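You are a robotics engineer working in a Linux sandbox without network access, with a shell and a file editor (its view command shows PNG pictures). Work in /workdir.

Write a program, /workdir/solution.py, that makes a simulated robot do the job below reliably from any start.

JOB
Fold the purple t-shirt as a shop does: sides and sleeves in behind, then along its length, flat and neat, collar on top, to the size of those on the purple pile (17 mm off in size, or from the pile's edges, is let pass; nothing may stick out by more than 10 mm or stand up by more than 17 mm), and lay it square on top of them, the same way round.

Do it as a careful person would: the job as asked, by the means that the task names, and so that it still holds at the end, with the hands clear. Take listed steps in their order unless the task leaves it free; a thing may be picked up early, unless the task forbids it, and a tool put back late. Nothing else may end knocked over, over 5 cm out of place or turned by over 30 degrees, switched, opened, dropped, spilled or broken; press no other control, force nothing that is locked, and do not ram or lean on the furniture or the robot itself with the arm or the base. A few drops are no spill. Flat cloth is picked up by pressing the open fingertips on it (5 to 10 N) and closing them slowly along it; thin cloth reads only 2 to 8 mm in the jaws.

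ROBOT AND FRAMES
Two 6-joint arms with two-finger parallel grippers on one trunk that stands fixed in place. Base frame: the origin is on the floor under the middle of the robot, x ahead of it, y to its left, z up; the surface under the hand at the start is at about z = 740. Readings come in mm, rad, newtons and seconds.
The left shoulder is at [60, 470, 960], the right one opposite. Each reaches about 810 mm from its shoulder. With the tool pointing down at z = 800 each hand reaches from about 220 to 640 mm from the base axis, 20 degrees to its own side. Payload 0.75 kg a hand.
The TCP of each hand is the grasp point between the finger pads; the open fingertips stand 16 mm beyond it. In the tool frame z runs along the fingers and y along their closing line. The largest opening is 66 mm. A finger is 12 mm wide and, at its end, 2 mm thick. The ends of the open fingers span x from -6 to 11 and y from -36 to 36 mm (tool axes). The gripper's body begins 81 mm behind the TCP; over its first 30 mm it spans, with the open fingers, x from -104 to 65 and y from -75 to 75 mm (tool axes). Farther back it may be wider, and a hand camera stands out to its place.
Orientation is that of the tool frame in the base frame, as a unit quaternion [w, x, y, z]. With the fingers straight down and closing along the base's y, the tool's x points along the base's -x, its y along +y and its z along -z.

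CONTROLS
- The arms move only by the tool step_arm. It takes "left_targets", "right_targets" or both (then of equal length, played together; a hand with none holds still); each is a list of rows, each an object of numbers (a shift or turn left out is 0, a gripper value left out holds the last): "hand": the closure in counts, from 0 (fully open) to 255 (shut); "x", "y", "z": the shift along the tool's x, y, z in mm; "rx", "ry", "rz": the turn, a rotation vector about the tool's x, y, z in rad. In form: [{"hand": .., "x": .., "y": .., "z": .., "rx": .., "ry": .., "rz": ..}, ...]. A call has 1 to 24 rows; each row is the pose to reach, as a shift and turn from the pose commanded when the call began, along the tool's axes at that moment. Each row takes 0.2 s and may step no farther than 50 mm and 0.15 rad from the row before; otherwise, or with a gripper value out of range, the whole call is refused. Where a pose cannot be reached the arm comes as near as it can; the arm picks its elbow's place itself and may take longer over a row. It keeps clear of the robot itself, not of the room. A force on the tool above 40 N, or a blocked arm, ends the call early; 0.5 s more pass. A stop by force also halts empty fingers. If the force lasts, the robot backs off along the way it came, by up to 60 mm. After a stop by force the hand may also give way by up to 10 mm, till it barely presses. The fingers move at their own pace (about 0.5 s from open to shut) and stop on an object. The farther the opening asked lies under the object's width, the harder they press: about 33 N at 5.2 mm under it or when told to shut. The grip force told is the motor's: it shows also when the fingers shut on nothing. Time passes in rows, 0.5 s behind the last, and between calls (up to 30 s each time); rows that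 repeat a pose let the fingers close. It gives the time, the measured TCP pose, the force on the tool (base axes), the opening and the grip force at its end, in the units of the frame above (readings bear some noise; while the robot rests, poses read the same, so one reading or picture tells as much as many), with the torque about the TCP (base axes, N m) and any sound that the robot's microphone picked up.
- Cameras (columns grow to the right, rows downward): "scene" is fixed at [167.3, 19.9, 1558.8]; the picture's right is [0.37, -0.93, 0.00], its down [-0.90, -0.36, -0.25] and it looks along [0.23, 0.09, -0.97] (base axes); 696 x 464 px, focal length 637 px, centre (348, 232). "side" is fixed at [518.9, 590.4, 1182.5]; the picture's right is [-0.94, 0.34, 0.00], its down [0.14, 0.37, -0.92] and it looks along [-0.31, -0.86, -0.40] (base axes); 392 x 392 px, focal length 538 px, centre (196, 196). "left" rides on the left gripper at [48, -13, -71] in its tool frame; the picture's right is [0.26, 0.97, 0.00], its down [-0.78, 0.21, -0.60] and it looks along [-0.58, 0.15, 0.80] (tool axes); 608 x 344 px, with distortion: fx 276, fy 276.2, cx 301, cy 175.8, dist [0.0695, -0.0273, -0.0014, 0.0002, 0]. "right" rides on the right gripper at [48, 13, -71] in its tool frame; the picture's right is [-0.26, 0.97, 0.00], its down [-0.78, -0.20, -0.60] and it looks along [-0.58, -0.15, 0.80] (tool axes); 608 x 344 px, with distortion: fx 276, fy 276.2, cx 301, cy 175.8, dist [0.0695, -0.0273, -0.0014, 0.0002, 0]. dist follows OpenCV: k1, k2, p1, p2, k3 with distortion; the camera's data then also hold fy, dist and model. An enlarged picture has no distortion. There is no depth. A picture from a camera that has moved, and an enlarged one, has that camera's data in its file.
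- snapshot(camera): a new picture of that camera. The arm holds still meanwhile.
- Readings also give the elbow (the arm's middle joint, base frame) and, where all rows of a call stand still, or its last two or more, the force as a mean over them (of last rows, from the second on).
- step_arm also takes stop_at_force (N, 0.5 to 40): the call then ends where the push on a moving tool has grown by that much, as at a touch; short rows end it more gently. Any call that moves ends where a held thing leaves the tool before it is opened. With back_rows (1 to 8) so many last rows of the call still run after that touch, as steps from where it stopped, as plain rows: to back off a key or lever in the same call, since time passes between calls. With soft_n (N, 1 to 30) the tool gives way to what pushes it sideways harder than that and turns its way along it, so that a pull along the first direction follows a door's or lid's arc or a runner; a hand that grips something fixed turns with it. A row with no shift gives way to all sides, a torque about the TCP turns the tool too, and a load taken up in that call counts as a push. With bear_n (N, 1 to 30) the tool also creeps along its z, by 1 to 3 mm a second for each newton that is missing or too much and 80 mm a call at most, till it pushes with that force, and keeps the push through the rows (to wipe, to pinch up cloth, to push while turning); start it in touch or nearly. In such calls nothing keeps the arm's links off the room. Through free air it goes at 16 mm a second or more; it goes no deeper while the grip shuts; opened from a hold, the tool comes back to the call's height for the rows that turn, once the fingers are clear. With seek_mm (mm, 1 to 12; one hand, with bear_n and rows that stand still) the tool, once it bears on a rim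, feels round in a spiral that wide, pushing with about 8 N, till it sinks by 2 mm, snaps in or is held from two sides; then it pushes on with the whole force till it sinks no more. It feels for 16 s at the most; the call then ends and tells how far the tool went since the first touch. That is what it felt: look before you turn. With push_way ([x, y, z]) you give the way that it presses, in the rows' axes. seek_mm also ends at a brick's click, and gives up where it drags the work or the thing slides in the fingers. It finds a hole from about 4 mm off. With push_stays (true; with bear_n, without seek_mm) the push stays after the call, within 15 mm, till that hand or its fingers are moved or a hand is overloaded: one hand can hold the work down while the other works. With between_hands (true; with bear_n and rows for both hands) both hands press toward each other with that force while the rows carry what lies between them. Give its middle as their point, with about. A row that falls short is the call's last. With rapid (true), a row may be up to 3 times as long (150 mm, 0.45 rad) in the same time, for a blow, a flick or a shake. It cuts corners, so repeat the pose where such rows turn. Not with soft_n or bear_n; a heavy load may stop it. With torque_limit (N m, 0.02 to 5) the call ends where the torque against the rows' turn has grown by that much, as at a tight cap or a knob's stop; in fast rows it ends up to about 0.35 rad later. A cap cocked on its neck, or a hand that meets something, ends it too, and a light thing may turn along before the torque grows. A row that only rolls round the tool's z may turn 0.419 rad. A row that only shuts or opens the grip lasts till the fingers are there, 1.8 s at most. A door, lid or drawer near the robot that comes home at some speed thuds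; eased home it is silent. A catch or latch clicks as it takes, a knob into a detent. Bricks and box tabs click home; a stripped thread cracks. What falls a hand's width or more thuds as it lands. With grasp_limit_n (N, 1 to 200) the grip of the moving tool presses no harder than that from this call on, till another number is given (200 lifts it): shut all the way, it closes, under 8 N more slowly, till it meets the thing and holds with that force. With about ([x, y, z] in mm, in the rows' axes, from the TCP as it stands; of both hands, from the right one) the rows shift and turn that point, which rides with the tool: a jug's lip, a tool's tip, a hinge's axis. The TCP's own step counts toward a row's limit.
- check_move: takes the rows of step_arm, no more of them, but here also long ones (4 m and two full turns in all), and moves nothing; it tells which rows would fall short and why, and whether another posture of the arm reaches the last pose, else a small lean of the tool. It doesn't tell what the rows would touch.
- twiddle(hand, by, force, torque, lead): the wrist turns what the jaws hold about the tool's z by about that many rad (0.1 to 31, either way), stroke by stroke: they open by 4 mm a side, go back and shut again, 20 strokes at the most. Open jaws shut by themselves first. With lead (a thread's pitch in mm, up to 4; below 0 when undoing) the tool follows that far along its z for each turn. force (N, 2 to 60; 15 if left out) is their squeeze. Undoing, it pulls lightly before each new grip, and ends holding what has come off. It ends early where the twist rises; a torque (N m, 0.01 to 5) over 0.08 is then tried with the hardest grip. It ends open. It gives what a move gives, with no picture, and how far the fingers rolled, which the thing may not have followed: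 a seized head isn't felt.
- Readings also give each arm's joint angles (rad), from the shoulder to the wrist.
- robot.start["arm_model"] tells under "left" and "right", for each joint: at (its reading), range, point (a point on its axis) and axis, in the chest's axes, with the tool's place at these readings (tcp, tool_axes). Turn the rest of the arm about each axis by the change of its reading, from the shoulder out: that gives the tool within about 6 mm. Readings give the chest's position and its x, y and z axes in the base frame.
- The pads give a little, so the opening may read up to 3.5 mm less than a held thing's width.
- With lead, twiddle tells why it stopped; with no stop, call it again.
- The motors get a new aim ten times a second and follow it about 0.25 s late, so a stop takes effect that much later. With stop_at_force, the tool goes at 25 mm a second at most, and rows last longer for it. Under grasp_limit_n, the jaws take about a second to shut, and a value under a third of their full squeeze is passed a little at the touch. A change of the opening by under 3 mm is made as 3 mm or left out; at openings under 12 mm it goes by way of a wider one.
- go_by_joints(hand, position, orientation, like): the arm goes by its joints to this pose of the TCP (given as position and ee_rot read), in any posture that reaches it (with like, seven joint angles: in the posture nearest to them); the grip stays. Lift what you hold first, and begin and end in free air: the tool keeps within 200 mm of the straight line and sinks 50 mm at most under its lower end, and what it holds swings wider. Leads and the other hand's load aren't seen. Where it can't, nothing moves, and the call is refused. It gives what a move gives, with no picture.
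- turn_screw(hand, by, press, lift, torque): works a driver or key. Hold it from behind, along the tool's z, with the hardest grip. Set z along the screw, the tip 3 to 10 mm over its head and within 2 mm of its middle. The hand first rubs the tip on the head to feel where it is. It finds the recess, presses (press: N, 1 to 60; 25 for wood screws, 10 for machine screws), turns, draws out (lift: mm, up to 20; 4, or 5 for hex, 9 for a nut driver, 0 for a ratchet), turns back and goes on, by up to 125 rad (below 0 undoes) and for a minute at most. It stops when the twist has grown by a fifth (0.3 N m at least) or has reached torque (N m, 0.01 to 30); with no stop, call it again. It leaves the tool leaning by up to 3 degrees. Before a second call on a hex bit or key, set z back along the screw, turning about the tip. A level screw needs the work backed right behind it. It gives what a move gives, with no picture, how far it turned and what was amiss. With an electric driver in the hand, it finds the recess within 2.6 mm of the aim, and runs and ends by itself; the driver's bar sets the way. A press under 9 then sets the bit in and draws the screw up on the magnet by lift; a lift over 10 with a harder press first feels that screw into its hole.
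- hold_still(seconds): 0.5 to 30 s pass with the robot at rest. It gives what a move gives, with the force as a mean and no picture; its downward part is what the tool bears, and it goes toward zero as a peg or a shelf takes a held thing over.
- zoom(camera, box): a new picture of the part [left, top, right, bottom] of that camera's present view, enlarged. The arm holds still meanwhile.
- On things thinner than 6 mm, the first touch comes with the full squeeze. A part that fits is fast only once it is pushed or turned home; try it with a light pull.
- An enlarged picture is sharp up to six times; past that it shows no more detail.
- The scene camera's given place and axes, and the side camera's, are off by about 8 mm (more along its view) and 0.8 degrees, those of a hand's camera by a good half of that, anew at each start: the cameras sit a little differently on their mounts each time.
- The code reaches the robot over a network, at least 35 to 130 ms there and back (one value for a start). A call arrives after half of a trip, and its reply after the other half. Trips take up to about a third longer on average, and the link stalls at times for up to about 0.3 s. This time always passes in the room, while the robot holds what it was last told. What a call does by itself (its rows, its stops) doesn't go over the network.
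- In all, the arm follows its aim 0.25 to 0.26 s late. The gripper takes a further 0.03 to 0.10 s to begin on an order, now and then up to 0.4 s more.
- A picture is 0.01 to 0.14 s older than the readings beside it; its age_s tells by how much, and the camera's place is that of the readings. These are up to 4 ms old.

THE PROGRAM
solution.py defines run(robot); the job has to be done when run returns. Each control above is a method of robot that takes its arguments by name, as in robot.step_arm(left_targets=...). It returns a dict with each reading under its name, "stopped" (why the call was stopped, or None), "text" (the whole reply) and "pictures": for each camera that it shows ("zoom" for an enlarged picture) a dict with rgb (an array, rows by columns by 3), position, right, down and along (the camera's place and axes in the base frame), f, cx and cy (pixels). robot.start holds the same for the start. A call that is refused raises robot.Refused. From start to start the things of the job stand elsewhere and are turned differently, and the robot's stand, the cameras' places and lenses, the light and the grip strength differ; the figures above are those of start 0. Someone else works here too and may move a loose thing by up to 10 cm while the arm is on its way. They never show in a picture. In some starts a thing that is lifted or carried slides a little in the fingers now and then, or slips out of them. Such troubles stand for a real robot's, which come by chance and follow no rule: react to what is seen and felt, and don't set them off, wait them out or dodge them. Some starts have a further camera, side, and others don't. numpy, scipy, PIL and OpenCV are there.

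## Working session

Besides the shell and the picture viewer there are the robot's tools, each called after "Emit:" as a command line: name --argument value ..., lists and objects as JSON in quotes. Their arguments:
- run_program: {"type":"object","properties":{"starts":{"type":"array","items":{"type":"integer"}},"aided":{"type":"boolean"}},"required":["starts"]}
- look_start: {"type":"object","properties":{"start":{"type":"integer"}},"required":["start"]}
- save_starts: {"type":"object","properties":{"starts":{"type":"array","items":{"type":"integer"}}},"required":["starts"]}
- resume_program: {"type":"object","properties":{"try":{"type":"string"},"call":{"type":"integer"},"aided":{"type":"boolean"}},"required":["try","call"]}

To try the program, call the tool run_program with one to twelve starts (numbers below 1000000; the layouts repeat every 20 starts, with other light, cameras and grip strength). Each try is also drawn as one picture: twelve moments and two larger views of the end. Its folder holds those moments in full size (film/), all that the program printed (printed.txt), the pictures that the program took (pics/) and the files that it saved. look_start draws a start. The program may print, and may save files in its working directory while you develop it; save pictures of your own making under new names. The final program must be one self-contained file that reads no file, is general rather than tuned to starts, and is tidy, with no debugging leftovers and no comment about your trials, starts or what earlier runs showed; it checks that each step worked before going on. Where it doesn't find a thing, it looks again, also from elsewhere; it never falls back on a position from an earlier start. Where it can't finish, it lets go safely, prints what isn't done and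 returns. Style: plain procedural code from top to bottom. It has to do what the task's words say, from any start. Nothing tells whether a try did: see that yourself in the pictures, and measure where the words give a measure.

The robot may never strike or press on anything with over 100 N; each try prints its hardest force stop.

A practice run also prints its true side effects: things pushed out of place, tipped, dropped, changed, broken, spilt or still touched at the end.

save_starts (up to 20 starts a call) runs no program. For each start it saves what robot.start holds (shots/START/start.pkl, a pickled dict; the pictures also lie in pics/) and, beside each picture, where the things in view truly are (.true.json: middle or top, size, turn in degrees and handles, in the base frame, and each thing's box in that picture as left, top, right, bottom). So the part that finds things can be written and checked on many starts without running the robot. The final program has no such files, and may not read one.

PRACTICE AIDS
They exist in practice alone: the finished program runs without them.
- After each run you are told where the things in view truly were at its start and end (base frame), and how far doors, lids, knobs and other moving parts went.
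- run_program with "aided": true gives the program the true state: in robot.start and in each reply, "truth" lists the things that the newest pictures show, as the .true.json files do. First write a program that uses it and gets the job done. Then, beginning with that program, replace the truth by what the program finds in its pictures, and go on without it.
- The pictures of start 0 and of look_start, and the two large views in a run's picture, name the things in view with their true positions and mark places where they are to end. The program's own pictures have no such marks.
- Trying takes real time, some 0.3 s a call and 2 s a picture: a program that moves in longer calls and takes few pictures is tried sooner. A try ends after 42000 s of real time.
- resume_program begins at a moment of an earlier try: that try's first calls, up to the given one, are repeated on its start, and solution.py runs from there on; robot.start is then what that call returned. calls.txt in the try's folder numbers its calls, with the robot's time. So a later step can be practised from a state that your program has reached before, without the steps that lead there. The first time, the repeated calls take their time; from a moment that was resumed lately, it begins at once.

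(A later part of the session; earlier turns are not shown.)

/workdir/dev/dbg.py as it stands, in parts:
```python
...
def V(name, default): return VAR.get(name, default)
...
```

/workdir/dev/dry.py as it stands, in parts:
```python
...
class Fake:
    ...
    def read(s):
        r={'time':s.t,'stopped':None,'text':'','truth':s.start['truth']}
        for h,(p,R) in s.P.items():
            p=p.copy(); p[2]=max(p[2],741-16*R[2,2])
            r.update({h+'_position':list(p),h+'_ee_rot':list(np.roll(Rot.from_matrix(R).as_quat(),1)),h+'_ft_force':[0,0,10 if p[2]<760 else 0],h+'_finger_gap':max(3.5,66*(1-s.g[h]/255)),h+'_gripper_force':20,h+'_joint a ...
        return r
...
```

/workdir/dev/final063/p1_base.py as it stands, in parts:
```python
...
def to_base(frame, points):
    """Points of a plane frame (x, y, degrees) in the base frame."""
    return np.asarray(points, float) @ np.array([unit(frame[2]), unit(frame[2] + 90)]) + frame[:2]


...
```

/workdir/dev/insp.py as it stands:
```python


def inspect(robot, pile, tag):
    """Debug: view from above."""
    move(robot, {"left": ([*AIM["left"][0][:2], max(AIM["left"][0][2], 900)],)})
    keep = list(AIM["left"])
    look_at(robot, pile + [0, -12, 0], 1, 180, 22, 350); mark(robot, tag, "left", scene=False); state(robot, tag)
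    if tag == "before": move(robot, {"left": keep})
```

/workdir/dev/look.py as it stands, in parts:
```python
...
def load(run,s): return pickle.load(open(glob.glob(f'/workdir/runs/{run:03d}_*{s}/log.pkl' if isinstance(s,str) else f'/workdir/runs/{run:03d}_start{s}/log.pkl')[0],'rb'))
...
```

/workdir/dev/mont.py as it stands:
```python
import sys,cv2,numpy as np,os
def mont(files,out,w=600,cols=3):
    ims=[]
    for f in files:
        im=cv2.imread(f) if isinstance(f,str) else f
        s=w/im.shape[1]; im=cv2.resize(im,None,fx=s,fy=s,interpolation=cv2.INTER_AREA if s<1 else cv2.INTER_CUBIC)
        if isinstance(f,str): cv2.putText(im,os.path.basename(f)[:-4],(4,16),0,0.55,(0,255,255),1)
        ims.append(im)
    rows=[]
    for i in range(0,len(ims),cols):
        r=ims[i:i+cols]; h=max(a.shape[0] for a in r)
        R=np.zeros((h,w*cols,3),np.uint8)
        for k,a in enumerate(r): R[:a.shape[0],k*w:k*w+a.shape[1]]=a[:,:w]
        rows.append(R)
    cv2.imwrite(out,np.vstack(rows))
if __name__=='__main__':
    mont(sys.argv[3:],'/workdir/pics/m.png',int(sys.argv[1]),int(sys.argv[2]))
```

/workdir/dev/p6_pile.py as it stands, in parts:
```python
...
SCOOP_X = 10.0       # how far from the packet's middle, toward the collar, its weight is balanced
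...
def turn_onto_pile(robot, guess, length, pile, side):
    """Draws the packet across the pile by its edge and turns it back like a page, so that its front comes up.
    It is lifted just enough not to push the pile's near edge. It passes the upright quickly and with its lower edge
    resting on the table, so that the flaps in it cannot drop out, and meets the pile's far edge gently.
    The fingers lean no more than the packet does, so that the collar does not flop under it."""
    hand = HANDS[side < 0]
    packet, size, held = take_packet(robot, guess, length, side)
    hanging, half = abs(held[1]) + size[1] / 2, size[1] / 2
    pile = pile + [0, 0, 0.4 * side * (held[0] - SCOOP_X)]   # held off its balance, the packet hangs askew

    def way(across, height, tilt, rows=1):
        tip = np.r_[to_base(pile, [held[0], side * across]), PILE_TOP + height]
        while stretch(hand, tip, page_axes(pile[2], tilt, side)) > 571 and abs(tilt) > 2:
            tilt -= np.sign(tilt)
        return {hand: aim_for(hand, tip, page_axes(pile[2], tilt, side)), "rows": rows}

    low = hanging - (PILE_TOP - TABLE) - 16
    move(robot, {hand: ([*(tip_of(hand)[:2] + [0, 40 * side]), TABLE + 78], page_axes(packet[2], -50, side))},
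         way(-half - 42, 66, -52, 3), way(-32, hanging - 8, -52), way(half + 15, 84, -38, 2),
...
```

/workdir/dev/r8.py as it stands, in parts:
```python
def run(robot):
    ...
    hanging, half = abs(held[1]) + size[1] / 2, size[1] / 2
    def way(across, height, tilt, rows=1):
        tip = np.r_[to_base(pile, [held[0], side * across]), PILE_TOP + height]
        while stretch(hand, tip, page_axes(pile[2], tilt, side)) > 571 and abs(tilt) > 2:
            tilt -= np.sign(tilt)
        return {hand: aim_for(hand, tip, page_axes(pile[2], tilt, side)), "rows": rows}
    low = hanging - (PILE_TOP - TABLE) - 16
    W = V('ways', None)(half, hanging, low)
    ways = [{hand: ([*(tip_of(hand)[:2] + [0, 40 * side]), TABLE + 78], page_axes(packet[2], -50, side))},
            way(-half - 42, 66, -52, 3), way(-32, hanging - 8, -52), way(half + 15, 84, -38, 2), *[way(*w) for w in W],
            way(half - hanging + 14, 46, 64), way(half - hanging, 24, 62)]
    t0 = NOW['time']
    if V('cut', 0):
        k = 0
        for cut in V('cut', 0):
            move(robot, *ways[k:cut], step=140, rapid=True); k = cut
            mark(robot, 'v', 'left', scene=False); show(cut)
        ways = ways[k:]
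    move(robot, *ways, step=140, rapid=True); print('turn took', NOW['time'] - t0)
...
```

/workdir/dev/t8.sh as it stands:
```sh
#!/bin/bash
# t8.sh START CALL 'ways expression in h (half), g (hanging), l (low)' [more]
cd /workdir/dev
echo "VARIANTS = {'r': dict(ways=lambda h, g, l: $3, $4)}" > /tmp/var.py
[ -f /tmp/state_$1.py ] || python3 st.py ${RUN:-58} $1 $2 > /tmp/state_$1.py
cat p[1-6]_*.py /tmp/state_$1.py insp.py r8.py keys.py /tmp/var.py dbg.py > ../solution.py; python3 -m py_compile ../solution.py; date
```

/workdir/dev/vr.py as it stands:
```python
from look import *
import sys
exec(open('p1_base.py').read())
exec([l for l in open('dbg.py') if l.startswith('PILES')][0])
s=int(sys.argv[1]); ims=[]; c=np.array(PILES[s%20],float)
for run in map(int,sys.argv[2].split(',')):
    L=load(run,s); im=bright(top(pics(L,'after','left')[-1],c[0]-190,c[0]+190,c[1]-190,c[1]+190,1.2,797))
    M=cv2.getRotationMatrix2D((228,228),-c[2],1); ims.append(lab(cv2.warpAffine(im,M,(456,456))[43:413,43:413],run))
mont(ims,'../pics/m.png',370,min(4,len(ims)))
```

```bash
cd /workdir/dev; python3 - <<'E'
s=open('r8.py').read()
s=s.replace("def way(across, height, tilt, rows=1):\n        tip = np.r_[to_base(pile, [held[0], side * across])","pile = pile + [0, 0, 0.4 * side * (held[0] - SCOOP_X)]\n    def way(across, height, tilt, rows=1, dx=0):\n        tip = np.r_[to_base(pile, [held[0] + dx, side * across])")
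s=s.replace("way(-half - 42, 66, -52, 3), way(-32, hanging - 8, -52), way(half + 15, 84, -38, 2), *[way(*w) for w in W],","*[way(*w) for w in W],")
open('r9.py','w').write(s)
E
sed 's/r8.py/r9.py/' t8.sh > t9.sh; chmod +x t9.sh; cat st.py; sed -n '/^def restore/,/^$/p' insp.py keys.py; cat p3*.py | sed -n 1,200p
```

```text
# state literal for a resume: st.py RUN START CALL
from look import *
import sys,re
run,s,call=sys.argv[1],sys.argv[2],int(sys.argv[3])
L=load(int(run),int(s)); p=[r['pictures']['scene'] for t,r,c in L if 'scene' in r.get('pictures',{}) and 'place' in r['pictures']['scene']][-1]
txt=open(f'../runs/{int(run):03d}_start{s}/out.txt').read()
print('def restore(robot):')
print(f"    VAR['start'] = {s}; VAR['side'] = {int(s)%20 in (0,1,6,7,16)}; VAR.update(VARIANTS.get('r', {{}}))")
print(f"    SCENE.update(place=np.array({p['place'].tolist()}), axes=np.array({p['axes'].tolist()}))")
for h in ('left','right'):
    print(f"    MOUNT['{h}'] = np.array({re.search('mount '+h+r' (\[.*?\])',txt)[1]})")
    a=L[call][2][h]; print(f"    AIM['{h}'] = [np.array({a[0].tolist()}), np.array({a[1].tolist()}), {a[2]}]")
print("    NOW.update(robot.start)")
print("    MODEL.update(%r)"%pickle.load(open(f'/workdir/shots/{int(s)%20}/start.pkl','rb'))['arm_model'])
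g=lambda k:[[float(x) for x in re.findall(r'-?\d+\.?\d*|nan',l)] for l in txt.split('\n') if l.startswith(k)]
print(f"    OFFSETS['left'] = np.radians({g('fit')[-1][:10]})")
print(f"    return np.array({g('pile')[-1][:3]}), np.array({g('packet')[-1][:3]}), np.array({g('packet')[-1][3:5]}), np.array({g('held')[-1][:2]})")


# ---------------------------------------------------------------- moving the arms

AIM = {}     # per hand: the commanded fingertip point, tool rotation and opening
NOW = {}     # the latest readings
MOUNT = {}   # per hand: its camera's place in the tool frame
SCENE = {}   # the scene camera's calibrated place and axes


class Slipped(Failed):
    """The cloth left the jaws."""


def tool_pose(hand):
    """Measured fingertip point and tool rotation."""
    axes = Rot.from_quat(np.roll(NOW[hand + "_ee_rot"], -1)).as_matrix()
    return np.array(NOW[hand + "_position"], float) + TIP * axes[:, 2], axes


def tip_of(hand):
    return tool_pose(hand)[0]


def facing(closing=90.0, tilt=0.0, toward=0.0, roll=0.0, side=1):
    """Tool rotation: jaws closing along an azimuth, fingers leaning by tilt toward an azimuth, then
    rolled about their own axis (degrees). With side -1 it is the mirror image in the base's x-z plane."""
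    upright = Rot.from_euler("z", closing - 90, degrees=True).as_matrix() @ np.diag([-1.0, 1, -1])
    lean = Rot.from_rotvec(np.r_[unit(toward - 90), 0] * np.radians(tilt)).as_matrix()
    mirror = np.diag([1.0, side, 1])
    return mirror @ lean @ upright @ Rot.from_euler("z", roll, degrees=True).as_matrix() @ mirror


def blend(a, b, share):
    return a @ Rot.from_rotvec(Rot.from_matrix(a.T @ b).as_rotvec() * share).as_matrix()


def stretch(hand, tip, axes):
    """Distance of the wrist from the shoulder."""
    return np.linalg.norm(np.array(tip, float) - WRIST * axes[:, 2] - SHOULDER[hand])


def leaning(hand, tip, closing, toward, least=0, side=1, limit=571):
    """The rotation with the least tilt toward the azimuth that reaches the point in comfort."""
    for tilt in range(least, 50):
        axes = facing(closing, tilt, toward, side=side)
        if stretch(hand, tip, axes) < limit:
            break
    return axes


def give(hand, point):
    """Millimetres by which the soft arm yields to one newton there."""
    return (np.linalg.norm(np.array(point[:2]) - SHOULDER[hand][:2]) / 560) ** 2 / 0.9


def plan_rows(ways, step, turn_step):
    """Rows of poses from the commanded ones through the ways, for the hands named in them."""
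    last = {hand: AIM[hand] for hand in HANDS if any(hand in way for way in ways)}
    rows = []
    for way in ways:
        goal, count = {}, way.get("rows", 1)
        for hand, pose in last.items():
            asked = list(way.get(hand, ())) + [None] * 3
            goal[hand] = [old if new is None else new for old, new in zip(pose, asked)]
            goal[hand][0] = np.array(goal[hand][0], float)
            turn = Rot.from_matrix(pose[1].T @ goal[hand][1]).magnitude()
            count = max(count, np.linalg.norm(goal[hand][0] - pose[0]) / step, turn / turn_step)
        count = int(np.ceil(count))
        for share in np.arange(1, count + 1) / count:
            rows.append({hand: [pose[0] + share * (goal[hand][0] - pose[0]),
                                blend(pose[1], goal[hand][1], share), goal[hand][2]] for hand, pose in last.items()})
        last = goal
    return rows


def as_target(hand, pose):
    tip, axes, _ = AIM[hand]
    shift = axes.T @ ((pose[0] - TIP * pose[1][:, 2]) - (tip - TIP * axes[:, 2]))
    turn = Rot.from_matrix(axes.T @ pose[1]).as_rotvec()
    return dict(zip(("x", "y", "z", "rx", "ry", "rz"), map(float, np.r_[shift, turn])),
                hand=int(round(255 * (1 - pose[2] / 66))))


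def nearest_row(rows):
    def distance(row):
        return sum(np.linalg.norm(pose[0] - tip_of(hand))
                   + 100 * Rot.from_matrix(pose[1].T @ tool_pose(hand)[1]).magnitude() for hand, pose in row.items())
    return int(np.argmin([distance(row) for row in rows]))


def move(robot, *ways, step=40.0, retries=2, **options):
    """Plays ways of the form {hand: (fingertip point, rotation, opening), "rows": least number of rows};
    what is left out or None stays as it is. Returns whether a touch ended it, where one was asked for."""
    turn_step = 0.44 if options.get("rapid") else 0.13
    rows = plan_rows(ways, step, turn_step)
    while rows:
        part, rows = rows[:24], rows[24:]
        reply = robot.step_arm(**{hand + "_targets": [as_target(hand, row[hand]) for row in part]
                                  for hand in part[0]}, **options)
        NOW.update(reply)
        if not reply["stopped"]:
            short = "out of reach" in reply["text"]
            AIM.update(part[nearest_row(part)] if short else part[-1])
            trace(part)  #D
            if short and max(np.linalg.norm(pose[0] - AIM[hand][0]) for hand, pose in part[-1].items()) > 25:
                raise Failed("a pose was out of reach")
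            continue
        reached = nearest_row(part)
        if "as was asked" in reply["stopped"]:
            for hand, pose in part[reached].items():
                line = part[-1][hand][0] - AIM[hand][0]
                AIM[hand] = [pose[0] + line * (line @ (tip_of(hand) - pose[0])) / max(line @ line, 1), *pose[1:]]
            trace(part)  #D
            return True
        for hand, pose in part[reached].items():
            AIM[hand] = [*tool_pose(hand), pose[2]]
        trace(part)  #D
        if "left the tool" in reply["stopped"] and not any(holds(hand) for hand in part[0]):
            raise Slipped("the cloth slipped out of the fingers")
        if retries == 0:
            raise Failed("an arm was stopped: " + reply["stopped"])
        retries -= 1
        rows = plan_rows(part[min(reached + 1, len(part) - 1):] + rows, step, turn_step)
    return False


def shifted(hands, shift):
    return {hand: (AIM[hand][0] + shift,) for hand in hands}


def make_up(robot, goals, weights=(1, 1, 0), tolerance=2.5):
    """Makes up for what the soft arms lack to the fingertip points."""
    lack = {hand: np.clip((goal - tip_of(hand)) * weights, -18, 18) for hand, goal in goals.items()}
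    if max(np.linalg.norm(v) for v in lack.values()) > tolerance:
        move(robot, {hand: (AIM[hand][0] + v,) for hand, v in lack.items()}, step=15)


def withdraw(robot, hands=HANDS):
    """Takes the hands up and aside, out of the scene camera's view of the shirt."""
    ways = [{}, {}]
    for hand in hands:
        rest = np.array([280, 310 * SIGN[hand], 950.0])
        tip = AIM[hand][0]
        ways[0][hand] = (np.r_[tip[:2] + 0.2 * (rest - tip)[:2], max(tip[2], 840)],)
        ways[1][hand] = (rest, facing(), 66)
    move(robot, *ways)


def stand_aside(robot, attempt):
    """Takes empty hands to another place, in case they hide something from the scene camera."""
    if all(AIM[hand][2] > 0 for hand in HANDS):
        move(robot, {hand: ([340, (400 + 60 * attempt) * SIGN[hand], 1000], facing()) for hand in HANDS})


def holds(hand):
    return AIM[hand][2] == 0 and NOW[hand + "_finger_gap"] > 0.7


def put_down(robot):
    """Lowers what the hands hold, opens them and takes them clear."""
    for hand in filter(holds, HANDS):
        tip = tip_of(hand)
        if tip[2] > 800:
            move(robot, {hand: ([max(tip[0], 250), *tip[1:]],)})
            move(robot, {hand: ([*AIM[hand][0][:2], 800],)}, step=10, stop_at_force=15)
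    move(robot, {**{hand: (AIM[hand][0] + [0, 0, 10], None, max(AIM[hand][2], 30)) for hand in HANDS}, "rows": 3})
    withdraw(robot)


def with_retries(robot, step, *arguments):
    """Does a step. Where the cloth is missed or slips, the hands let go and begin it anew, with a new look."""
    for _ in range(2):
        try:
            return step(robot, *arguments)
        except Slipped as trouble:
            print(f"Trying again: {trouble}.")
            put_down(robot)
    return step(robot, *arguments)


# ---------------------------------------------------------------- looking

def picture(robot, camera):
    """A new picture, with the camera's place and axes as far as they are calibrated."""
    pic = dict(robot.snapshot(camera=camera)["pictures"][camera])
    u, _, v = np.linalg.svd(np.array([pic["right"], pic["down"], pic["along"]], float).T)
    pic.update(place=np.array(pic["position"], float), axes=u @ v)
    if camera == "scene":
        pic.update(SCENE)
    elif camera in MOUNT:
        tip, axes = tool_pose(camera)
        pic["place"] = tip + axes @ (MOUNT[camera] - [0, 0, TIP])
    return pic


def scene_edges(robot, z):
    return edge_points(picture(robot, "scene"), z)
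```

```bash
cd /workdir/dev
rm -f /tmp/state_514.py; RUN=69 ./t9.sh 514 119 '[(-h-42,66,-52,3),(-32,g-8,-52),(h+15,84,-38,2),(h+90,76,-20),(h+117,l,-5),(h+60,l+1,6),(h-15,l+6,26,2),(h-75,70,48,3)]'; cat /tmp/state_514.py | cut -c1-250
```

```text
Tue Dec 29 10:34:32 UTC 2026
def restore(robot):
    VAR['start'] = 514; VAR['side'] = False; VAR.update(VARIANTS.get('r', {}))
    SCENE.update(place=np.array([125.15376255587232, -27.82006463910104, 1544.7092055951994]), axes=np.array([[0.23361460373324136, -0.9097786824588437, 0.3431136340427333], [-0.972308952643696, -0.22086287671694432, 0.07638645362388756], [0.00628629
    MOUNT['left'] = np.array([48.7, -16.6, -76.8])
    AIM['left'] = [np.array([393.8990252427603, 47.651604373513095, 759.8484762103037]), np.array([[-0.9812261686597284, 0.01171212084785371, 0.19250462893809878], [-0.15096561332384253, 0.5745176814104855, -0.8044493876810869], [-0.12001912152280517
    MOUNT['right'] = np.array([50.9, 10.4, -74.4])
    AIM['right'] = [np.array([280.0, -310.0, 950.0]), np.array([[-0.9999999999999999, 2.1502312418498305e-16, 0.0], [2.2945880767239234e-16, 0.9999999999999999, 0.0], [0.0, 0.0, -0.9999999999999999]]), 66]
    NOW.update(robot.start)
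    MODEL.update({'left': {'at': [0.70791, 0.13073, 0.0, 1.58074, -0.00017, 1.44478, 0.70494], 'range': [[-3.05433, 3.05433], [-1.81514, 1.22173], [0.0, 0.0], [0.03491, 3.10669], [-3.05433, 3.05433], [-1.8326, 2.19911], [-3.05433, 3.05433]], 'point':
    OFFSETS['left'] = np.radians([-0.0, -0.2, 0.0, -1.7, 2.1, 0.7, 2.3, 0.8, -0.6, -0.6])
    return np.array([469.5, 498.4, 19.1]), np.array([391.2, 7.9, 3.4]), np.array([241.2, 178.5]), np.array([12.9, 50.4])
```

Emit:
resume_program --try "069_start514" --call 119 --aided true

```text
start 514: the program ran to its end; ended at 159 s after 7 calls; force stops 0; side effects: none; picture: runs/070_start514/film.png
truly, at the start (base frame, mm): purple t-shirt middle [431.0, 20.0, 742.0], its own corners (two of the hem, then the upper outer ends) [[200.0, -147.0, 742.0], [200.0, 186.0, 742.0], [546.0, 272.0, 743.0], [546.0, -232.0, 743.0]], the middle of its top edge [634.0, 20.0, 742.0], 100% lying open
truly, at the end (base frame, mm): purple t-shirt middle [458.0, 496.0, 795.0], its own corners (two of the hem, then the upper outer ends) [[520.0, 575.0, 791.0], [540.0, 494.0, 795.0], [496.0, 555.0, 792.0], [511.0, 466.0, 798.0]], the middle of its top edge [565.0, 535.0, 783.0], 29% lying open; folded purple t-shirt middle [461.0, 506.0, 771.0], turned -72.0 degrees; folded purple t-shirt middle [474.0, 506.0, 750.0], turned -75.0 degrees; confetti tube middle [570.0, -474.0, 845.0], turned -95.0 degrees
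turn took 4.0
laid pile ([0, 0], 771.0, np.float64(0.0)) tip [21, -55] 803 c [-5, -6] 798.0 neck [106, -3] own [[76, 47], [70, -35], [48, 36], [35, -51]] corners [[101, 86], [-111, 76], [-96, -73], [101, -87]] top 849.0
out pile ([0, 0], 771.0, np.float64(0.0)) tip [3, -137] 869 c [-6, -9] 795.0 neck [108, -5] own [[77, 47], [71, -36], [48, 36], [35, -53]] corners [[102, 86], [-111, 76], [-102, -94], [104, -98]] top 820.0
end pile ([0, 0], 771.0, np.float64(0.0)) tip [-30, -3] 1018 c [-6, -9] 795.0 neck [108, -5] own [[77, 47], [71, -36], [48, 36], [35, -53]] corners [[102, 86], [-111, 76], [-102, -94], [104, -98]] top 820.0
```

```bash
cd /workdir/dev; grep -n "held\|scooped\|^packet\|^pile" ../runs/069_start514/out.txt | tail -8; python3 - <<'E'
from look import *
L=load(69,514)
for k in (118,119,120): 
    print(k,L[k][0], L[k][1].get('time'), L[k][1].get('stopped'))
L2=load(70,514)
for x in L2: print(x[0],x[1].get('time'),x[1].get('left_position'))
print(L[119][1]['left_position'], L[119][1]['text'][:600])
E
RUN=69 ./t9.sh 514 119 '[(-h-42,56,-52,3),(-32,g-23,-52),(h+15,76,-38,2),(h+90,76,-20),(h+117,l,-5),(h+60,l+1,6),(h-15,l+6,26,2),(h-75,70,48,3)]'
```

```text
20:pile [469.5, 498.4, 19.1] [223.2, 179.6] 6.0
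95:held [19.0, 35.7] [20.2, -39.4] [-4.0, -2.1] [1.3, -5.8]
107:packet [394.4, 7.7, 3.9] [235.2, 179.7]
118:packet [391.2, 7.9, 3.4] [241.2, 178.5]
130:held [12.9, 50.4] [241.2, 178.5] 8.5 18.8
131:#scooped own [[456.0, -7.0], [452.0, 43.0], [443.0, -25.0], [418.0, 50.0]] neck [495.0, 20.0, 742.0] top 795.0 c [380.0, 10.0, 755.0] corners [[467.0, 117.0], [288.0, 96.0], [279.0, -78.0], [499.0, -73.0]]
118 scooped None None
119 move 151.3 None
120 move 152.1 None
move 151.3 [499.5, 445.5, 809.6]
move 152.7 [496.0, 451.9, 819.3]
move 155.1 [507.9, 362.4, 875.6]
move 155.9 [507.9, 362.6, 893.0]
move 158.5 [439.9, 494.2, 1032.6]
look_at None None
after None None
[500.3, 444.0, 809.5] time: 151.3
left_position: [500.3, 444.0, 809.5]
left_ee_rot: [-0.025, -0.067, 0.848, 0.525]
left_ft_force: [-11.3, 5.2, 4.1]
left_torque: [-0.19, -0.18, -0.31]
left_finger_gap: 8.2
left_gripper_force: 16.9
left_joint angles: [0.414, 0.929, 0.0, 1.342, -0.876, 1.634, 0.883]
left_elbow: [313.3, 359.0, 1092.1]
right_position: [279.8, -308.9, 964.7]
right_ee_rot: [0.001, -0.001, 1.0, 0.004]
right_ft_force: [7.1, 6.6, -0.5]
right_torque: [0.06, -0.27, 0.05]
right_finger_gap: 65.9
right_gripper_force: 0.0
right_joint angles: [0.63, -0.23, 0.0, 2.147, 0.005, 1.222, 0.627]
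right_elbow: [51.1, -476.0,
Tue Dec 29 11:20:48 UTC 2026
```

Emit:
resume_program --try "069_start514" --call 119 --aided true

```text
start 514: the program ran to its end; ended at 159 s after 7 calls; force stops 0; side effects: none; picture: runs/071_start514/film.png
truly, at the start (base frame, mm): purple t-shirt middle [431.0, 20.0, 742.0], its own corners (two of the hem, then the upper outer ends) [[200.0, -147.0, 742.0], [200.0, 186.0, 742.0], [546.0, 272.0, 743.0], [546.0, -232.0, 743.0]], the middle of its top edge [634.0, 20.0, 742.0], 100% lying open
truly, at the end (base frame, mm): purple t-shirt middle [458.0, 497.0, 795.0], its own corners (two of the hem, then the upper outer ends) [[508.0, 584.0, 788.0], [539.0, 492.0, 792.0], [497.0, 555.0, 792.0], [510.0, 466.0, 800.0]], the middle of its top edge [563.0, 533.0, 783.0], 28% lying open; folded purple t-shirt middle [461.0, 505.0, 771.0], turned -72.0 degrees; folded purple t-shirt middle [474.0, 507.0, 750.0], turned -75.0 degrees; confetti tube middle [570.0, -474.0, 845.0], turned -95.0 degrees
turn took 4.0
laid pile ([0, -1], 771.0, np.float64(0.0)) tip [21, -56] 803 c [-5, -6] 799.0 neck [105, -5] own [[70, 59], [69, -36], [49, 35], [35, -51]] corners [[103, 84], [-110, 78], [-88, -78], [102, -87]] top 849.0
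out pile ([0, -1], 771.0, np.float64(0.0)) tip [3, -136] 869 c [-6, -8] 795.0 neck [105, -6] own [[69, 60], [70, -37], [49, 35], [34, -53]] corners [[103, 83], [-110, 78], [-102, -91], [102, -97]] top 822.0
end pile ([0, -1], 771.0, np.float64(0.0)) tip [-30, -3] 1018 c [-6, -8] 795.0 neck [105, -6] own [[69, 60], [70, -37], [49, 35], [34, -53]] corners [[103, 83], [-110, 78], [-102, -91], [102, -97]] top 822.0
```

```bash
cd /workdir/dev; RUN=69 ./t9.sh 514 119 '[(-h-42,74,-52,3),(-32,g+6,-52),(h+15,108,-38,2),(h+90,80,-20),(h+117,l+4,-5),(h+60,l+10,6),(h-15,l+22,26,1),(h-75,85,48,3)]'
```

```text
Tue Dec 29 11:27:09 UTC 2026
```

Emit:
resume_program --try "069_start514" --call 119 --aided true

```text
start 514: the program ran to its end; ended at 159 s after 7 calls; force stops 0; side effects: none; picture: runs/072_start514/film.png
truly, at the start (base frame, mm): purple t-shirt middle [431.0, 20.0, 742.0], its own corners (two of the hem, then the upper outer ends) [[200.0, -147.0, 742.0], [200.0, 186.0, 742.0], [546.0, 272.0, 743.0], [546.0, -232.0, 743.0]], the middle of its top edge [634.0, 20.0, 742.0], 100% lying open
truly, at the end (base frame, mm): purple t-shirt middle [456.0, 497.0, 794.0], its own corners (two of the hem, then the upper outer ends) [[507.0, 613.0, 787.0], [537.0, 491.0, 795.0], [493.0, 556.0, 787.0], [509.0, 466.0, 798.0]], the middle of its top edge [560.0, 535.0, 789.0], 29% lying open; folded purple t-shirt middle [461.0, 506.0, 771.0], turned -72.0 degrees; folded purple t-shirt middle [474.0, 506.0, 750.0], turned -75.0 degrees; confetti tube middle [570.0, -474.0, 845.0], turned -95.0 degrees
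turn took 3.799999999999983
laid pile ([0, 0], 771.0, np.float64(0.0)) tip [19, -55] 802 c [-6, -3] 798.0 neck [101, -2] own [[76, 89], [67, -36], [45, 39], [34, -51]] corners [[101, 87], [-113, 76], [-78, -76], [100, -87]] top 858.0
out pile ([0, 0], 771.0, np.float64(0.0)) tip [3, -136] 869 c [-8, -7] 794.0 neck [103, -3] own [[77, 88], [68, -38], [46, 38], [33, -53]] corners [[101, 86], [-113, 76], [-101, -93], [103, -95]] top 824.0
end pile ([0, 0], 771.0, np.float64(0.0)) tip [-29, -2] 1017 c [-8, -7] 794.0 neck [103, -3] own [[77, 88], [68, -38], [46, 38], [33, -53]] corners [[101, 86], [-113, 76], [-101, -93], [103, -95]] top 824.0
```

```bash
cd /workdir/dev; python3 vr.py 514 70,71,72
```

```text
(no output)
```

View /workdir/pics/m.png

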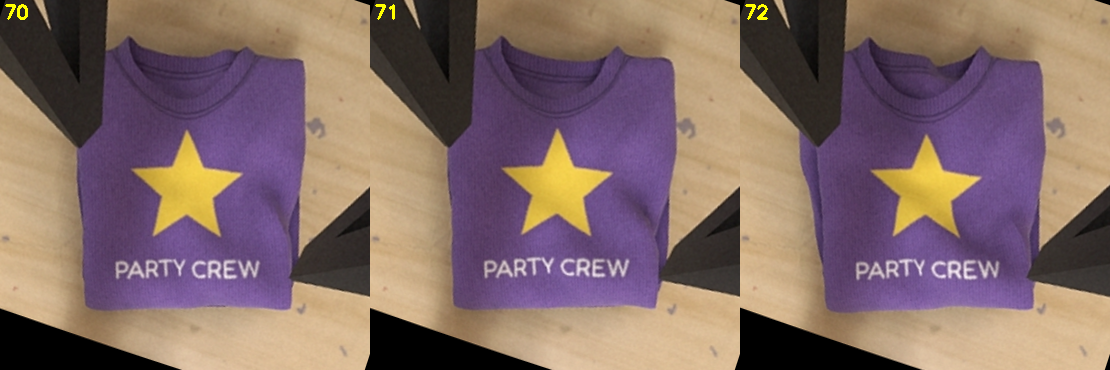

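```bash
cd /workdir/dev; RUN=69 ./t9.sh 514 119 '[(-h-42,66,-52,3),(-32,g-8,-52),(h+15,84,-38,2),(h+90,76,-20),(h+117,l,-5),(h+60,l+3,6),(h-15,l+20,26,1),(h-75,83,48,3)]'
```

```text
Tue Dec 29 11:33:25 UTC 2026
```

Emit:
resume_program --try "069_start514" --call 119 --aided true

```text
start 514: the program ran to its end; ended at 159 s after 7 calls; force stops 0; side effects: none; picture: runs/073_start514/film.png
truly, at the start (base frame, mm): purple t-shirt middle [431.0, 20.0, 742.0], its own corners (two of the hem, then the upper outer ends) [[200.0, -147.0, 742.0], [200.0, 186.0, 742.0], [546.0, 272.0, 743.0], [546.0, -232.0, 743.0]], the middle of its top edge [634.0, 20.0, 742.0], 100% lying open
truly, at the end (base frame, mm): purple t-shirt middle [456.0, 497.0, 795.0], its own corners (two of the hem, then the upper outer ends) [[510.0, 595.0, 792.0], [538.0, 492.0, 795.0], [494.0, 557.0, 789.0], [509.0, 467.0, 798.0]], the middle of its top edge [562.0, 537.0, 785.0], 29% lying open; folded purple t-shirt middle [461.0, 506.0, 771.0], turned -72.0 degrees; folded purple t-shirt middle [474.0, 507.0, 750.0], turned -75.0 degrees; confetti tube middle [570.0, -474.0, 845.0], turned -95.0 degrees
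turn took 3.799999999999983
laid pile ([0, 0], 771.0, np.float64(0.0)) tip [20, -55] 804 c [-7, -4] 798.0 neck [104, -1] own [[74, 70], [68, -36], [47, 37], [34, -51]] corners [[100, 87], [-115, 74], [-89, -78], [100, -87]] top 853.0
out pile ([0, 0], 771.0, np.float64(0.0)) tip [2, -137] 869 c [-8, -7] 795.0 neck [106, -2] own [[74, 70], [69, -37], [47, 38], [34, -52]] corners [[100, 86], [-114, 75], [-101, -93], [101, -96]] top 824.0
end pile ([0, 0], 771.0, np.float64(0.0)) tip [-30, -3] 1018 c [-8, -7] 795.0 neck [106, -2] own [[74, 70], [69, -37], [47, 38], [34, -52]] corners [[100, 86], [-114, 75], [-101, -93], [101, -96]] top 824.0
```

```bash
cd /workdir/dev; RUN=69 ./t9.sh 514 119 '[(-h-42,70,-52,3),(-32,g+4,-52),(h+15,100,-38,2),(h+90,76,-20),(h+117,l,-5),(h+60,l+1,6),(h-15,l+6,26,2),(h-75,70,48,3)]'
```

```text
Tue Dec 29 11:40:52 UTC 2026
```

Emit:
resume_program --try "069_start514" --call 119 --aided true

```text
start 514: the program ran to its end; ended at 159 s after 7 calls; force stops 0; side effects: none; picture: runs/074_start514/film.png
truly, at the start (base frame, mm): purple t-shirt middle [431.0, 20.0, 742.0], its own corners (two of the hem, then the upper outer ends) [[200.0, -147.0, 742.0], [200.0, 186.0, 742.0], [546.0, 272.0, 743.0], [546.0, -232.0, 743.0]], the middle of its top edge [634.0, 20.0, 742.0], 100% lying open
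truly, at the end (base frame, mm): purple t-shirt middle [458.0, 496.0, 795.0], its own corners (two of the hem, then the upper outer ends) [[511.0, 592.0, 792.0], [539.0, 492.0, 794.0], [500.0, 556.0, 788.0], [511.0, 466.0, 797.0]], the middle of its top edge [565.0, 535.0, 783.0], 29% lying open; folded purple t-shirt middle [462.0, 505.0, 771.0], turned -72.0 degrees; folded purple t-shirt middle [474.0, 506.0, 750.0], turned -75.0 degrees; confetti tube middle [570.0, -474.0, 845.0], turned -95.0 degrees
turn took 4.0
laid pile ([1, -1], 771.0, np.float64(0.0)) tip [20, -55] 803 c [-5, -5] 798.0 neck [106, -4] own [[74, 66], [70, -35], [52, 35], [35, -51]] corners [[101, 86], [-111, 76], [-88, -76], [101, -87]] top 852.0
out pile ([1, -1], 771.0, np.float64(0.0)) tip [2, -137] 869 c [-6, -9] 795.0 neck [108, -5] own [[74, 66], [70, -37], [53, 36], [35, -53]] corners [[101, 85], [-111, 76], [-102, -93], [103, -99]] top 822.0
end pile ([1, -1], 771.0, np.float64(0.0)) tip [-29, -3] 1017 c [-6, -9] 795.0 neck [108, -5] own [[74, 66], [70, -37], [53, 36], [35, -53]] corners [[101, 85], [-111, 76], [-102, -93], [103, -99]] top 822.0
```

```bash
cd /workdir/dev
rm -f /tmp/state_517.py; RUN=69 ./t9.sh 517 117 '[(-h-42,66,-52,3),(-32,g-8,-52),(h+15,84,-38,2),(h+90,76,-20),(h+117,l,-5),(h+60,l+1,6),(h-15,l+6,26,2),(h-75,70,48,3)]'; tail -2 /tmp/state_517.py; grep -n "held\|scooped\|^packet\|^pile\|#laid\|turn_onto_pile" ../runs/069_start517/out.txt | tail -18
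```

```text
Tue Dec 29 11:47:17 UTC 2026
    OFFSETS['left'] = np.radians([-0.0, -2.5, 0.0, 0.8, 0.7, 0.9, -0.1, 1.1, -0.2, -0.1])
    return np.array([305.3, 504.2, -4.5]), np.array([384.2, 10.5, -0.6]), np.array([234.4, 182.5]), np.array([11.7, 46.1])
20:pile [305.3, 504.2, -4.5] [221.4, 179.7] 6.0
94:held [17.8, 35.7] [18.3, -38.4] [-5.7, 0.7] [-4.8, -2.9]
106:packet [388.9, 10.2, -0.2] [225.5, 183.0]
117:packet [384.2, 10.5, -0.6] [234.4, 182.5]
118:  t=130.6 turn_onto_pile>take_packet | l [378.9, 114.4, 786.0] e=[-0.9, 0.5, 2.0] F=[-5, 4, 6] g=55.8
119:  t=132.7 turn_onto_pile>take_packet | l [379.8, 113.4, 764.4] e=[0.0, -0.5, 5.4] F=[0, 2, 2] g=55.4 TOUCH
121:  t=136.3 turn_onto_pile>take_packet | r [397.0, -13.5, 753.4] e=[3.1, 1.1, 6.4] F=[2, 3, 5] g=40.0
122:  t=137.7 turn_onto_pile>take_packet | l [369.5, 88.4, 767.3] e=[-1.3, -1.4, 2.9] F=[-5, 5, 5] g=55.8
123:  t=141.9 turn_onto_pile>take_packet | l [384.6, 35.0, 771.3] e=[3.4, -1.8, 2.9] F=[3, -2, 1] g=55.8
126:  t=143.8 turn_onto_pile>take_packet | l [383.6, 45.2, 766.4] e=[-1.2, -3.9, -0.9] F=[3, -4, 0] g=7.9
128:held [11.7, 46.1] [234.4, 182.5] 7.9 13.4
129:#scooped own [[455.0, -4.0], [450.0, 21.0], [422.0, -36.0], [409.0, 57.0]] neck [484.0, 10.0, 742.0] top 798.0 c [369.0, 12.0, 756.0] corners [[462.0, 111.0], [282.0, 99.0], [268.0, -62.0], [476.0, -82.0]]
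130:  t=150.9 with_retries>turn_onto_pile | l [314.0, 457.4, 799.7] e=[-1.0, -2.3, -1.5] F=[-3, 4, 5] g=7.9
131:  t=151.7 turn_onto_pile>make_up | l [314.9, 456.0, 795.6] e=[-1.9, -2.7, -1.1] F=[-4, 3, 6] g=7.9
132:#laid top [852.0] pile [307.0, 477.0, 771.0, -90.0]
133:  t=153.1 turn_onto_pile>draw_out | l [317.3, 464.8, 810.1] e=[-0.5, -3.1, -5.5] F=[4, -5, -9] g=45.7
134:  t=155.5 turn_onto_pile>draw_out | l [293.3, 376.6, 870.4] e=[-0.2, 0.6, -5.1] F=[1, 1, -8] g=45.7
```

Emit:
resume_program --try "069_start517" --call 117 --aided true

```text
start 517: the program ran to its end; ended at 159 s after 8 calls; force stops 0; side effects: none; picture: runs/075_start517/film.png
truly, at the start (base frame, mm): purple t-shirt middle [431.0, 20.0, 742.0], its own corners (two of the hem, then the upper outer ends) [[200.0, -147.0, 742.0], [200.0, 186.0, 742.0], [546.0, 272.0, 743.0], [546.0, -232.0, 743.0]], the middle of its top edge [634.0, 20.0, 742.0], 100% lying open; confetti tube middle [570.0, -474.0, 845.0], turned -95.0 degrees; folded purple t-shirt middle [306.0, 505.0, 771.0], turned -95.0 degrees; folded purple t-shirt middle [316.0, 492.0, 750.0], turned -97.0 degrees
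truly, at the end (base frame, mm): purple t-shirt middle [298.0, 511.0, 793.0], its own corners (two of the hem, then the upper outer ends) [[397.0, 558.0, 788.0], [380.0, 488.0, 790.0], [355.0, 549.0, 789.0], [331.0, 456.0, 798.0]], the middle of its top edge [410.0, 510.0, 783.0], 27% lying open; folded purple t-shirt middle [306.0, 483.0, 771.0], turned -92.0 degrees; folded purple t-shirt middle [316.0, 492.0, 750.0], turned -97.0 degrees; confetti tube middle [570.0, -474.0, 845.0], turned -95.0 degrees; confetti tube middle [575.0, -557.0, 845.0], turned -88.0 degrees
turn took 4.099999999999994
laid pile ([2, -22], 771.0, np.float64(3.0)) tip [13, -47] 796 c [-8, 6] 796.0 neck [102, 13] own [[86, 60], [76, -10], [45, 48], [31, -44]] corners [[-107, 83], [-75, -72], [96, -78], [93, 100]] top 856.0
out pile ([2, -22], 771.0, np.float64(3.0)) tip [-2, -127] 870 c [-8, 5] 793.0 neck [103, 14] own [[86, 61], [75, -10], [45, 48], [29, -47]] corners [[-108, 83], [-96, -72], [94, -85], [93, 100]] top 834.0
end pile ([2, -22], 771.0, np.float64(3.0)) tip [-35, -14] 1027 c [-8, 5] 793.0 neck [103, 14] own [[86, 61], [75, -10], [45, 48], [29, -47]] corners [[-108, 83], [-96, -72], [94, -85], [93, 100]] top 834.0
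```

```bash
cd /workdir/dev; RUN=69 ./t9.sh 517 117 '[(-h-42,66,-52,3),(-32,g-8,-52),(h+15,84,-38,2),(h+90,76,-14),(h+117,l,10),(h+60,l+1,34),(h-15,l+6,58,2),(h-75,70,66,3)]'
```

```text
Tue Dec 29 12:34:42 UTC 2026
```

Emit:
resume_program --try "069_start517" --call 117 --aided true

```text
start 517: the program ran to its end; ended at 159 s after 8 calls; force stops 0; side effects: none; picture: runs/076_start517/film.png
truly, at the start (base frame, mm): purple t-shirt middle [431.0, 20.0, 742.0], its own corners (two of the hem, then the upper outer ends) [[200.0, -147.0, 742.0], [200.0, 186.0, 742.0], [546.0, 272.0, 743.0], [546.0, -232.0, 743.0]], the middle of its top edge [634.0, 20.0, 742.0], 100% lying open; confetti tube middle [570.0, -474.0, 845.0], turned -95.0 degrees; folded purple t-shirt middle [306.0, 505.0, 771.0], turned -95.0 degrees; folded purple t-shirt middle [316.0, 492.0, 750.0], turned -97.0 degrees
truly, at the end (base frame, mm): purple t-shirt middle [299.0, 510.0, 795.0], its own corners (two of the hem, then the upper outer ends) [[401.0, 556.0, 788.0], [379.0, 490.0, 794.0], [354.0, 549.0, 790.0], [332.0, 457.0, 804.0]], the middle of its top edge [401.0, 509.0, 788.0], 27% lying open; folded purple t-shirt middle [307.0, 505.0, 771.0], turned -95.0 degrees; folded purple t-shirt middle [316.0, 492.0, 750.0], turned -97.0 degrees; confetti tube middle [570.0, -474.0, 845.0], turned -95.0 degrees; confetti tube middle [575.0, -557.0, 845.0], turned -88.0 degrees
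turn took 4.399999999999977
laid pile ([0, 0], 771.0, np.float64(0.0)) tip [14, -48] 795 c [-7, 5] 796.0 neck [93, 12] own [[90, 59], [73, -8], [43, 48], [31, -45]] corners [[-108, 83], [-100, -69], [96, -75], [92, 102]] top 834.0
out pile ([1, 0], 771.0, np.float64(0.0)) tip [-1, -129] 869 c [-7, 4] 795.0 neck [94, 12] own [[90, 59], [74, -9], [44, 48], [30, -46]] corners [[-108, 82], [-102, -76], [94, -81], [92, 102]] top 823.0
end pile ([1, 0], 771.0, np.float64(0.0)) tip [-35, -14] 1027 c [-7, 4] 795.0 neck [94, 12] own [[90, 59], [74, -9], [44, 48], [30, -46]] corners [[-108, 82], [-102, -76], [94, -81], [92, 102]] top 823.0
```

```bash
cd /workdir/dev; RUN=69 ./t9.sh 517 117 '[(-h-42,66,-52,3),(-32,g-8,-52),(h+15,84,-38,2),(h+90,76,-20),(h+117,l,-5),(h+60,l+3,6),(h-15,l+18,26,2),(h-75,82,48,3)]'
```

```text
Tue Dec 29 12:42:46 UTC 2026
```

Emit:
resume_program --try "069_start517" --call 117 --aided true

```text
start 517: the program ran to its end; ended at 159 s after 8 calls; force stops 0; side effects: none; picture: runs/077_start517/film.png
truly, at the start (base frame, mm): purple t-shirt middle [431.0, 20.0, 742.0], its own corners (two of the hem, then the upper outer ends) [[200.0, -147.0, 742.0], [200.0, 186.0, 742.0], [546.0, 272.0, 743.0], [546.0, -232.0, 743.0]], the middle of its top edge [634.0, 20.0, 742.0], 100% lying open; confetti tube middle [570.0, -474.0, 845.0], turned -95.0 degrees; folded purple t-shirt middle [306.0, 505.0, 771.0], turned -95.0 degrees; folded purple t-shirt middle [316.0, 492.0, 750.0], turned -97.0 degrees
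truly, at the end (base frame, mm): purple t-shirt middle [298.0, 508.0, 795.0], its own corners (two of the hem, then the upper outer ends) [[396.0, 570.0, 787.0], [381.0, 488.0, 790.0], [353.0, 549.0, 787.0], [331.0, 455.0, 799.0]], the middle of its top edge [410.0, 510.0, 783.0], 27% lying open; folded purple t-shirt middle [307.0, 504.0, 771.0], turned -94.0 degrees; folded purple t-shirt middle [316.0, 492.0, 750.0], turned -97.0 degrees; confetti tube middle [570.0, -474.0, 845.0], turned -95.0 degrees; confetti tube middle [575.0, -557.0, 845.0], turned -88.0 degrees
turn took 4.099999999999994
laid pile ([0, 0], 771.0, np.float64(1.0)) tip [13, -48] 795 c [-8, 4] 797.0 neck [100, 14] own [[84, 73], [75, -9], [43, 48], [30, -46]] corners [[-109, 79], [-100, -66], [95, -79], [91, 102]] top 840.0
out pile ([1, -1], 771.0, np.float64(1.0)) tip [-2, -128] 870 c [-8, 2] 795.0 neck [103, 14] own [[84, 73], [76, -10], [43, 48], [29, -48]] corners [[-109, 79], [-102, -78], [93, -89], [93, 101]] top 824.0
end pile ([1, -1], 771.0, np.float64(1.0)) tip [-35, -13] 1027 c [-8, 2] 795.0 neck [103, 14] own [[84, 73], [76, -10], [43, 48], [29, -48]] corners [[-109, 79], [-102, -78], [93, -89], [93, 101]] top 824.0
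```

```bash
cd /workdir/dev; RUN=69 ./t9.sh 517 117 '[(-h-42,66,-52,3),(-32,g-8,-52),(h+15,84,-38,2),(h+90,76,-20),(h+117,l,-5),(h+60,l+1,6),(h-15,l+6,26,2),(h-45,l-2,37,2),(h-75,70,48,2)]' 'cut=(7,8,9,10,11)'
```

```text
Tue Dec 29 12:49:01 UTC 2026
```

Emit:
resume_program --try "069_start517" --call 117 --aided true

```text
start 517: the program ran to its end; ended at 163 s after 18 calls; force stops 0; side effects: none; picture: runs/078_start517/film.png
truly, at the start (base frame, mm): purple t-shirt middle [431.0, 20.0, 742.0], its own corners (two of the hem, then the upper outer ends) [[200.0, -147.0, 742.0], [200.0, 186.0, 742.0], [546.0, 272.0, 743.0], [546.0, -232.0, 743.0]], the middle of its top edge [634.0, 20.0, 742.0], 100% lying open; confetti tube middle [570.0, -474.0, 845.0], turned -95.0 degrees; folded purple t-shirt middle [306.0, 505.0, 771.0], turned -95.0 degrees; folded purple t-shirt middle [316.0, 492.0, 750.0], turned -97.0 degrees
truly, at the end (base frame, mm): purple t-shirt middle [298.0, 512.0, 794.0], its own corners (two of the hem, then the upper outer ends) [[396.0, 567.0, 788.0], [381.0, 491.0, 792.0], [355.0, 550.0, 790.0], [331.0, 458.0, 799.0]], the middle of its top edge [408.0, 511.0, 783.0], 26% lying open; folded purple t-shirt middle [306.0, 480.0, 771.0], turned -93.0 degrees; folded purple t-shirt middle [316.0, 492.0, 750.0], turned -97.0 degrees; confetti tube middle [570.0, -474.0, 845.0], turned -95.0 degrees; confetti tube middle [575.0, -557.0, 845.0], turned -88.0 degrees
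7 pile ([0, 0], 771.0, np.float64(0.0)) tip [14, 153] 845 c [-4, 159] 802.0 neck [104, 163] own [[81, 187], [76, 149], [47, 178], [33, 151]] corners [[-72, 210], [-104, 121], [117, 150], [120, 186]] top 888.0
8 pile ([0, 0], 771.0, np.float64(0.0)) tip [17, 74] 855 c [-4, 95] 811.0 neck [96, 85] own [[87, 117], [71, 65], [46, 115], [34, 74]] corners [[-102, 126], [-95, 84], [113, 56], [110, 147]] top 895.0
9 pile ([0, 0], 771.0, np.float64(0.0)) tip [17, 42] 851 c [-5, 75] 812.0 neck [96, 64] own [[89, 103], [72, 47], [47, 102], [33, 44]] corners [[-101, 116], [-92, 61], [91, 8], [106, 136]] top 891.0
10 pile ([0, -4], 771.0, np.float64(3.0)) tip [13, 13] 840 c [-9, 55] 810.0 neck [92, 52] own [[83, 101], [68, 32], [42, 92], [30, 16]] corners [[-105, 108], [-93, 32], [93, -19], [98, 125]] top 890.0
11 pile ([2, -24], 771.0, np.float64(2.0)) tip [14, -33] 818 c [-7, 17] 804.0 neck [97, 22] own [[85, 77], [74, -1], [45, 59], [31, -30]] corners [[-104, 90], [-76, -54], [94, -67], [100, 100]] top 869.0
turn took 8.0
laid pile ([2, -24], 771.0, np.float64(2.0)) tip [14, -46] 794 c [-7, 7] 797.0 neck [99, 15] own [[85, 69], [77, -6], [45, 49], [31, -43]] corners [[-106, 85], [-82, -65], [97, -76], [95, 99]] top 854.0
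out pile ([2, -25], 771.0, np.float64(2.0)) tip [-2, -131] 867 c [-9, 6] 794.0 neck [101, 15] own [[84, 70], [76, -7], [45, 49], [29, -45]] corners [[-106, 86], [-97, -70], [95, -83], [95, 99]] top 834.0
end pile ([2, -25], 771.0, np.float64(2.0)) tip [-37, -12] 1027 c [-9, 6] 794.0 neck [101, 15] own [[84, 70], [76, -7], [45, 49], [29, -45]] corners [[-106, 86], [-97, -70], [95, -83], [95, 99]] top 834.0
```

```bash
cd /workdir/dev; python3 - <<'E'
s=open('r9.py').read()
s=s.replace("way(half - hanging + 14, 46, 64), way(half - hanging, 24, 62)]","way(half - hanging + V('last', (14, 46))[0], V('last', (14, 46))[1], 64), way(half - hanging, 24, 62)]")
open('r9.py','w').write(s)
E
RUN=69 ./t9.sh 517 117 '[(-h-42,66,-52,3),(-32,g-8,-52),(h+15,84,-38,2),(h+90,76,-20),(h+117,l,-5),(h+60,l+1,6),(h-15,l+6,26,1),(h-70,94,48,2)]' 'last=(22,62)'
```

```text
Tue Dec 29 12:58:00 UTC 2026
```

Emit:
resume_program --try "069_start517" --call 117 --aided true

```text
start 517: the program ran to its end; ended at 159 s after 8 calls; force stops 0; side effects: none; picture: runs/079_start517/film.png
truly, at the start (base frame, mm): purple t-shirt middle [431.0, 20.0, 742.0], its own corners (two of the hem, then the upper outer ends) [[200.0, -147.0, 742.0], [200.0, 186.0, 742.0], [546.0, 272.0, 743.0], [546.0, -232.0, 743.0]], the middle of its top edge [634.0, 20.0, 742.0], 100% lying open; confetti tube middle [570.0, -474.0, 845.0], turned -95.0 degrees; folded purple t-shirt middle [306.0, 505.0, 771.0], turned -95.0 degrees; folded purple t-shirt middle [316.0, 492.0, 750.0], turned -97.0 degrees
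truly, at the end (base frame, mm): purple t-shirt middle [300.0, 509.0, 795.0], its own corners (two of the hem, then the upper outer ends) [[401.0, 557.0, 788.0], [381.0, 489.0, 798.0], [356.0, 548.0, 789.0], [333.0, 456.0, 797.0]], the middle of its top edge [401.0, 514.0, 783.0], 27% lying open; folded purple t-shirt middle [306.0, 504.0, 771.0], turned -95.0 degrees; folded purple t-shirt middle [316.0, 492.0, 750.0], turned -97.0 degrees; confetti tube middle [570.0, -474.0, 845.0], turned -95.0 degrees; confetti tube middle [575.0, -557.0, 845.0], turned -88.0 degrees
turn took 3.799999999999983
laid pile ([0, 0], 771.0, np.float64(0.0)) tip [13, -47] 794 c [-7, 5] 797.0 neck [94, 17] own [[89, 60], [76, -8], [46, 48], [31, -44]] corners [[-106, 80], [-85, -74], [96, -79], [92, 103]] top 843.0
out pile ([0, -1], 771.0, np.float64(0.0)) tip [-5, -129] 866 c [-6, 3] 795.0 neck [94, 17] own [[90, 60], [76, -9], [46, 47], [31, -46]] corners [[-106, 80], [-99, -77], [96, -87], [92, 103]] top 827.0
end pile ([0, -1], 771.0, np.float64(0.0)) tip [-35, -13] 1027 c [-6, 3] 795.0 neck [94, 17] own [[90, 60], [76, -9], [46, 47], [31, -46]] corners [[-106, 80], [-99, -77], [96, -87], [92, 103]] top 827.0
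```

```bash
cd /workdir/dev; RUN=69 ./t9.sh 517 117 '[(-h-42,66,-52,3),(-32,g-8,-52),(h+15,84,-38,2),(h+90,76,-20),(h+117,l,-5),(h+60,l+1,10),(h-15,l+6,36,2),(h-72,82,58,2)]' 'last=(18,54)'
```

```text
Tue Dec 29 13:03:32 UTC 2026
```

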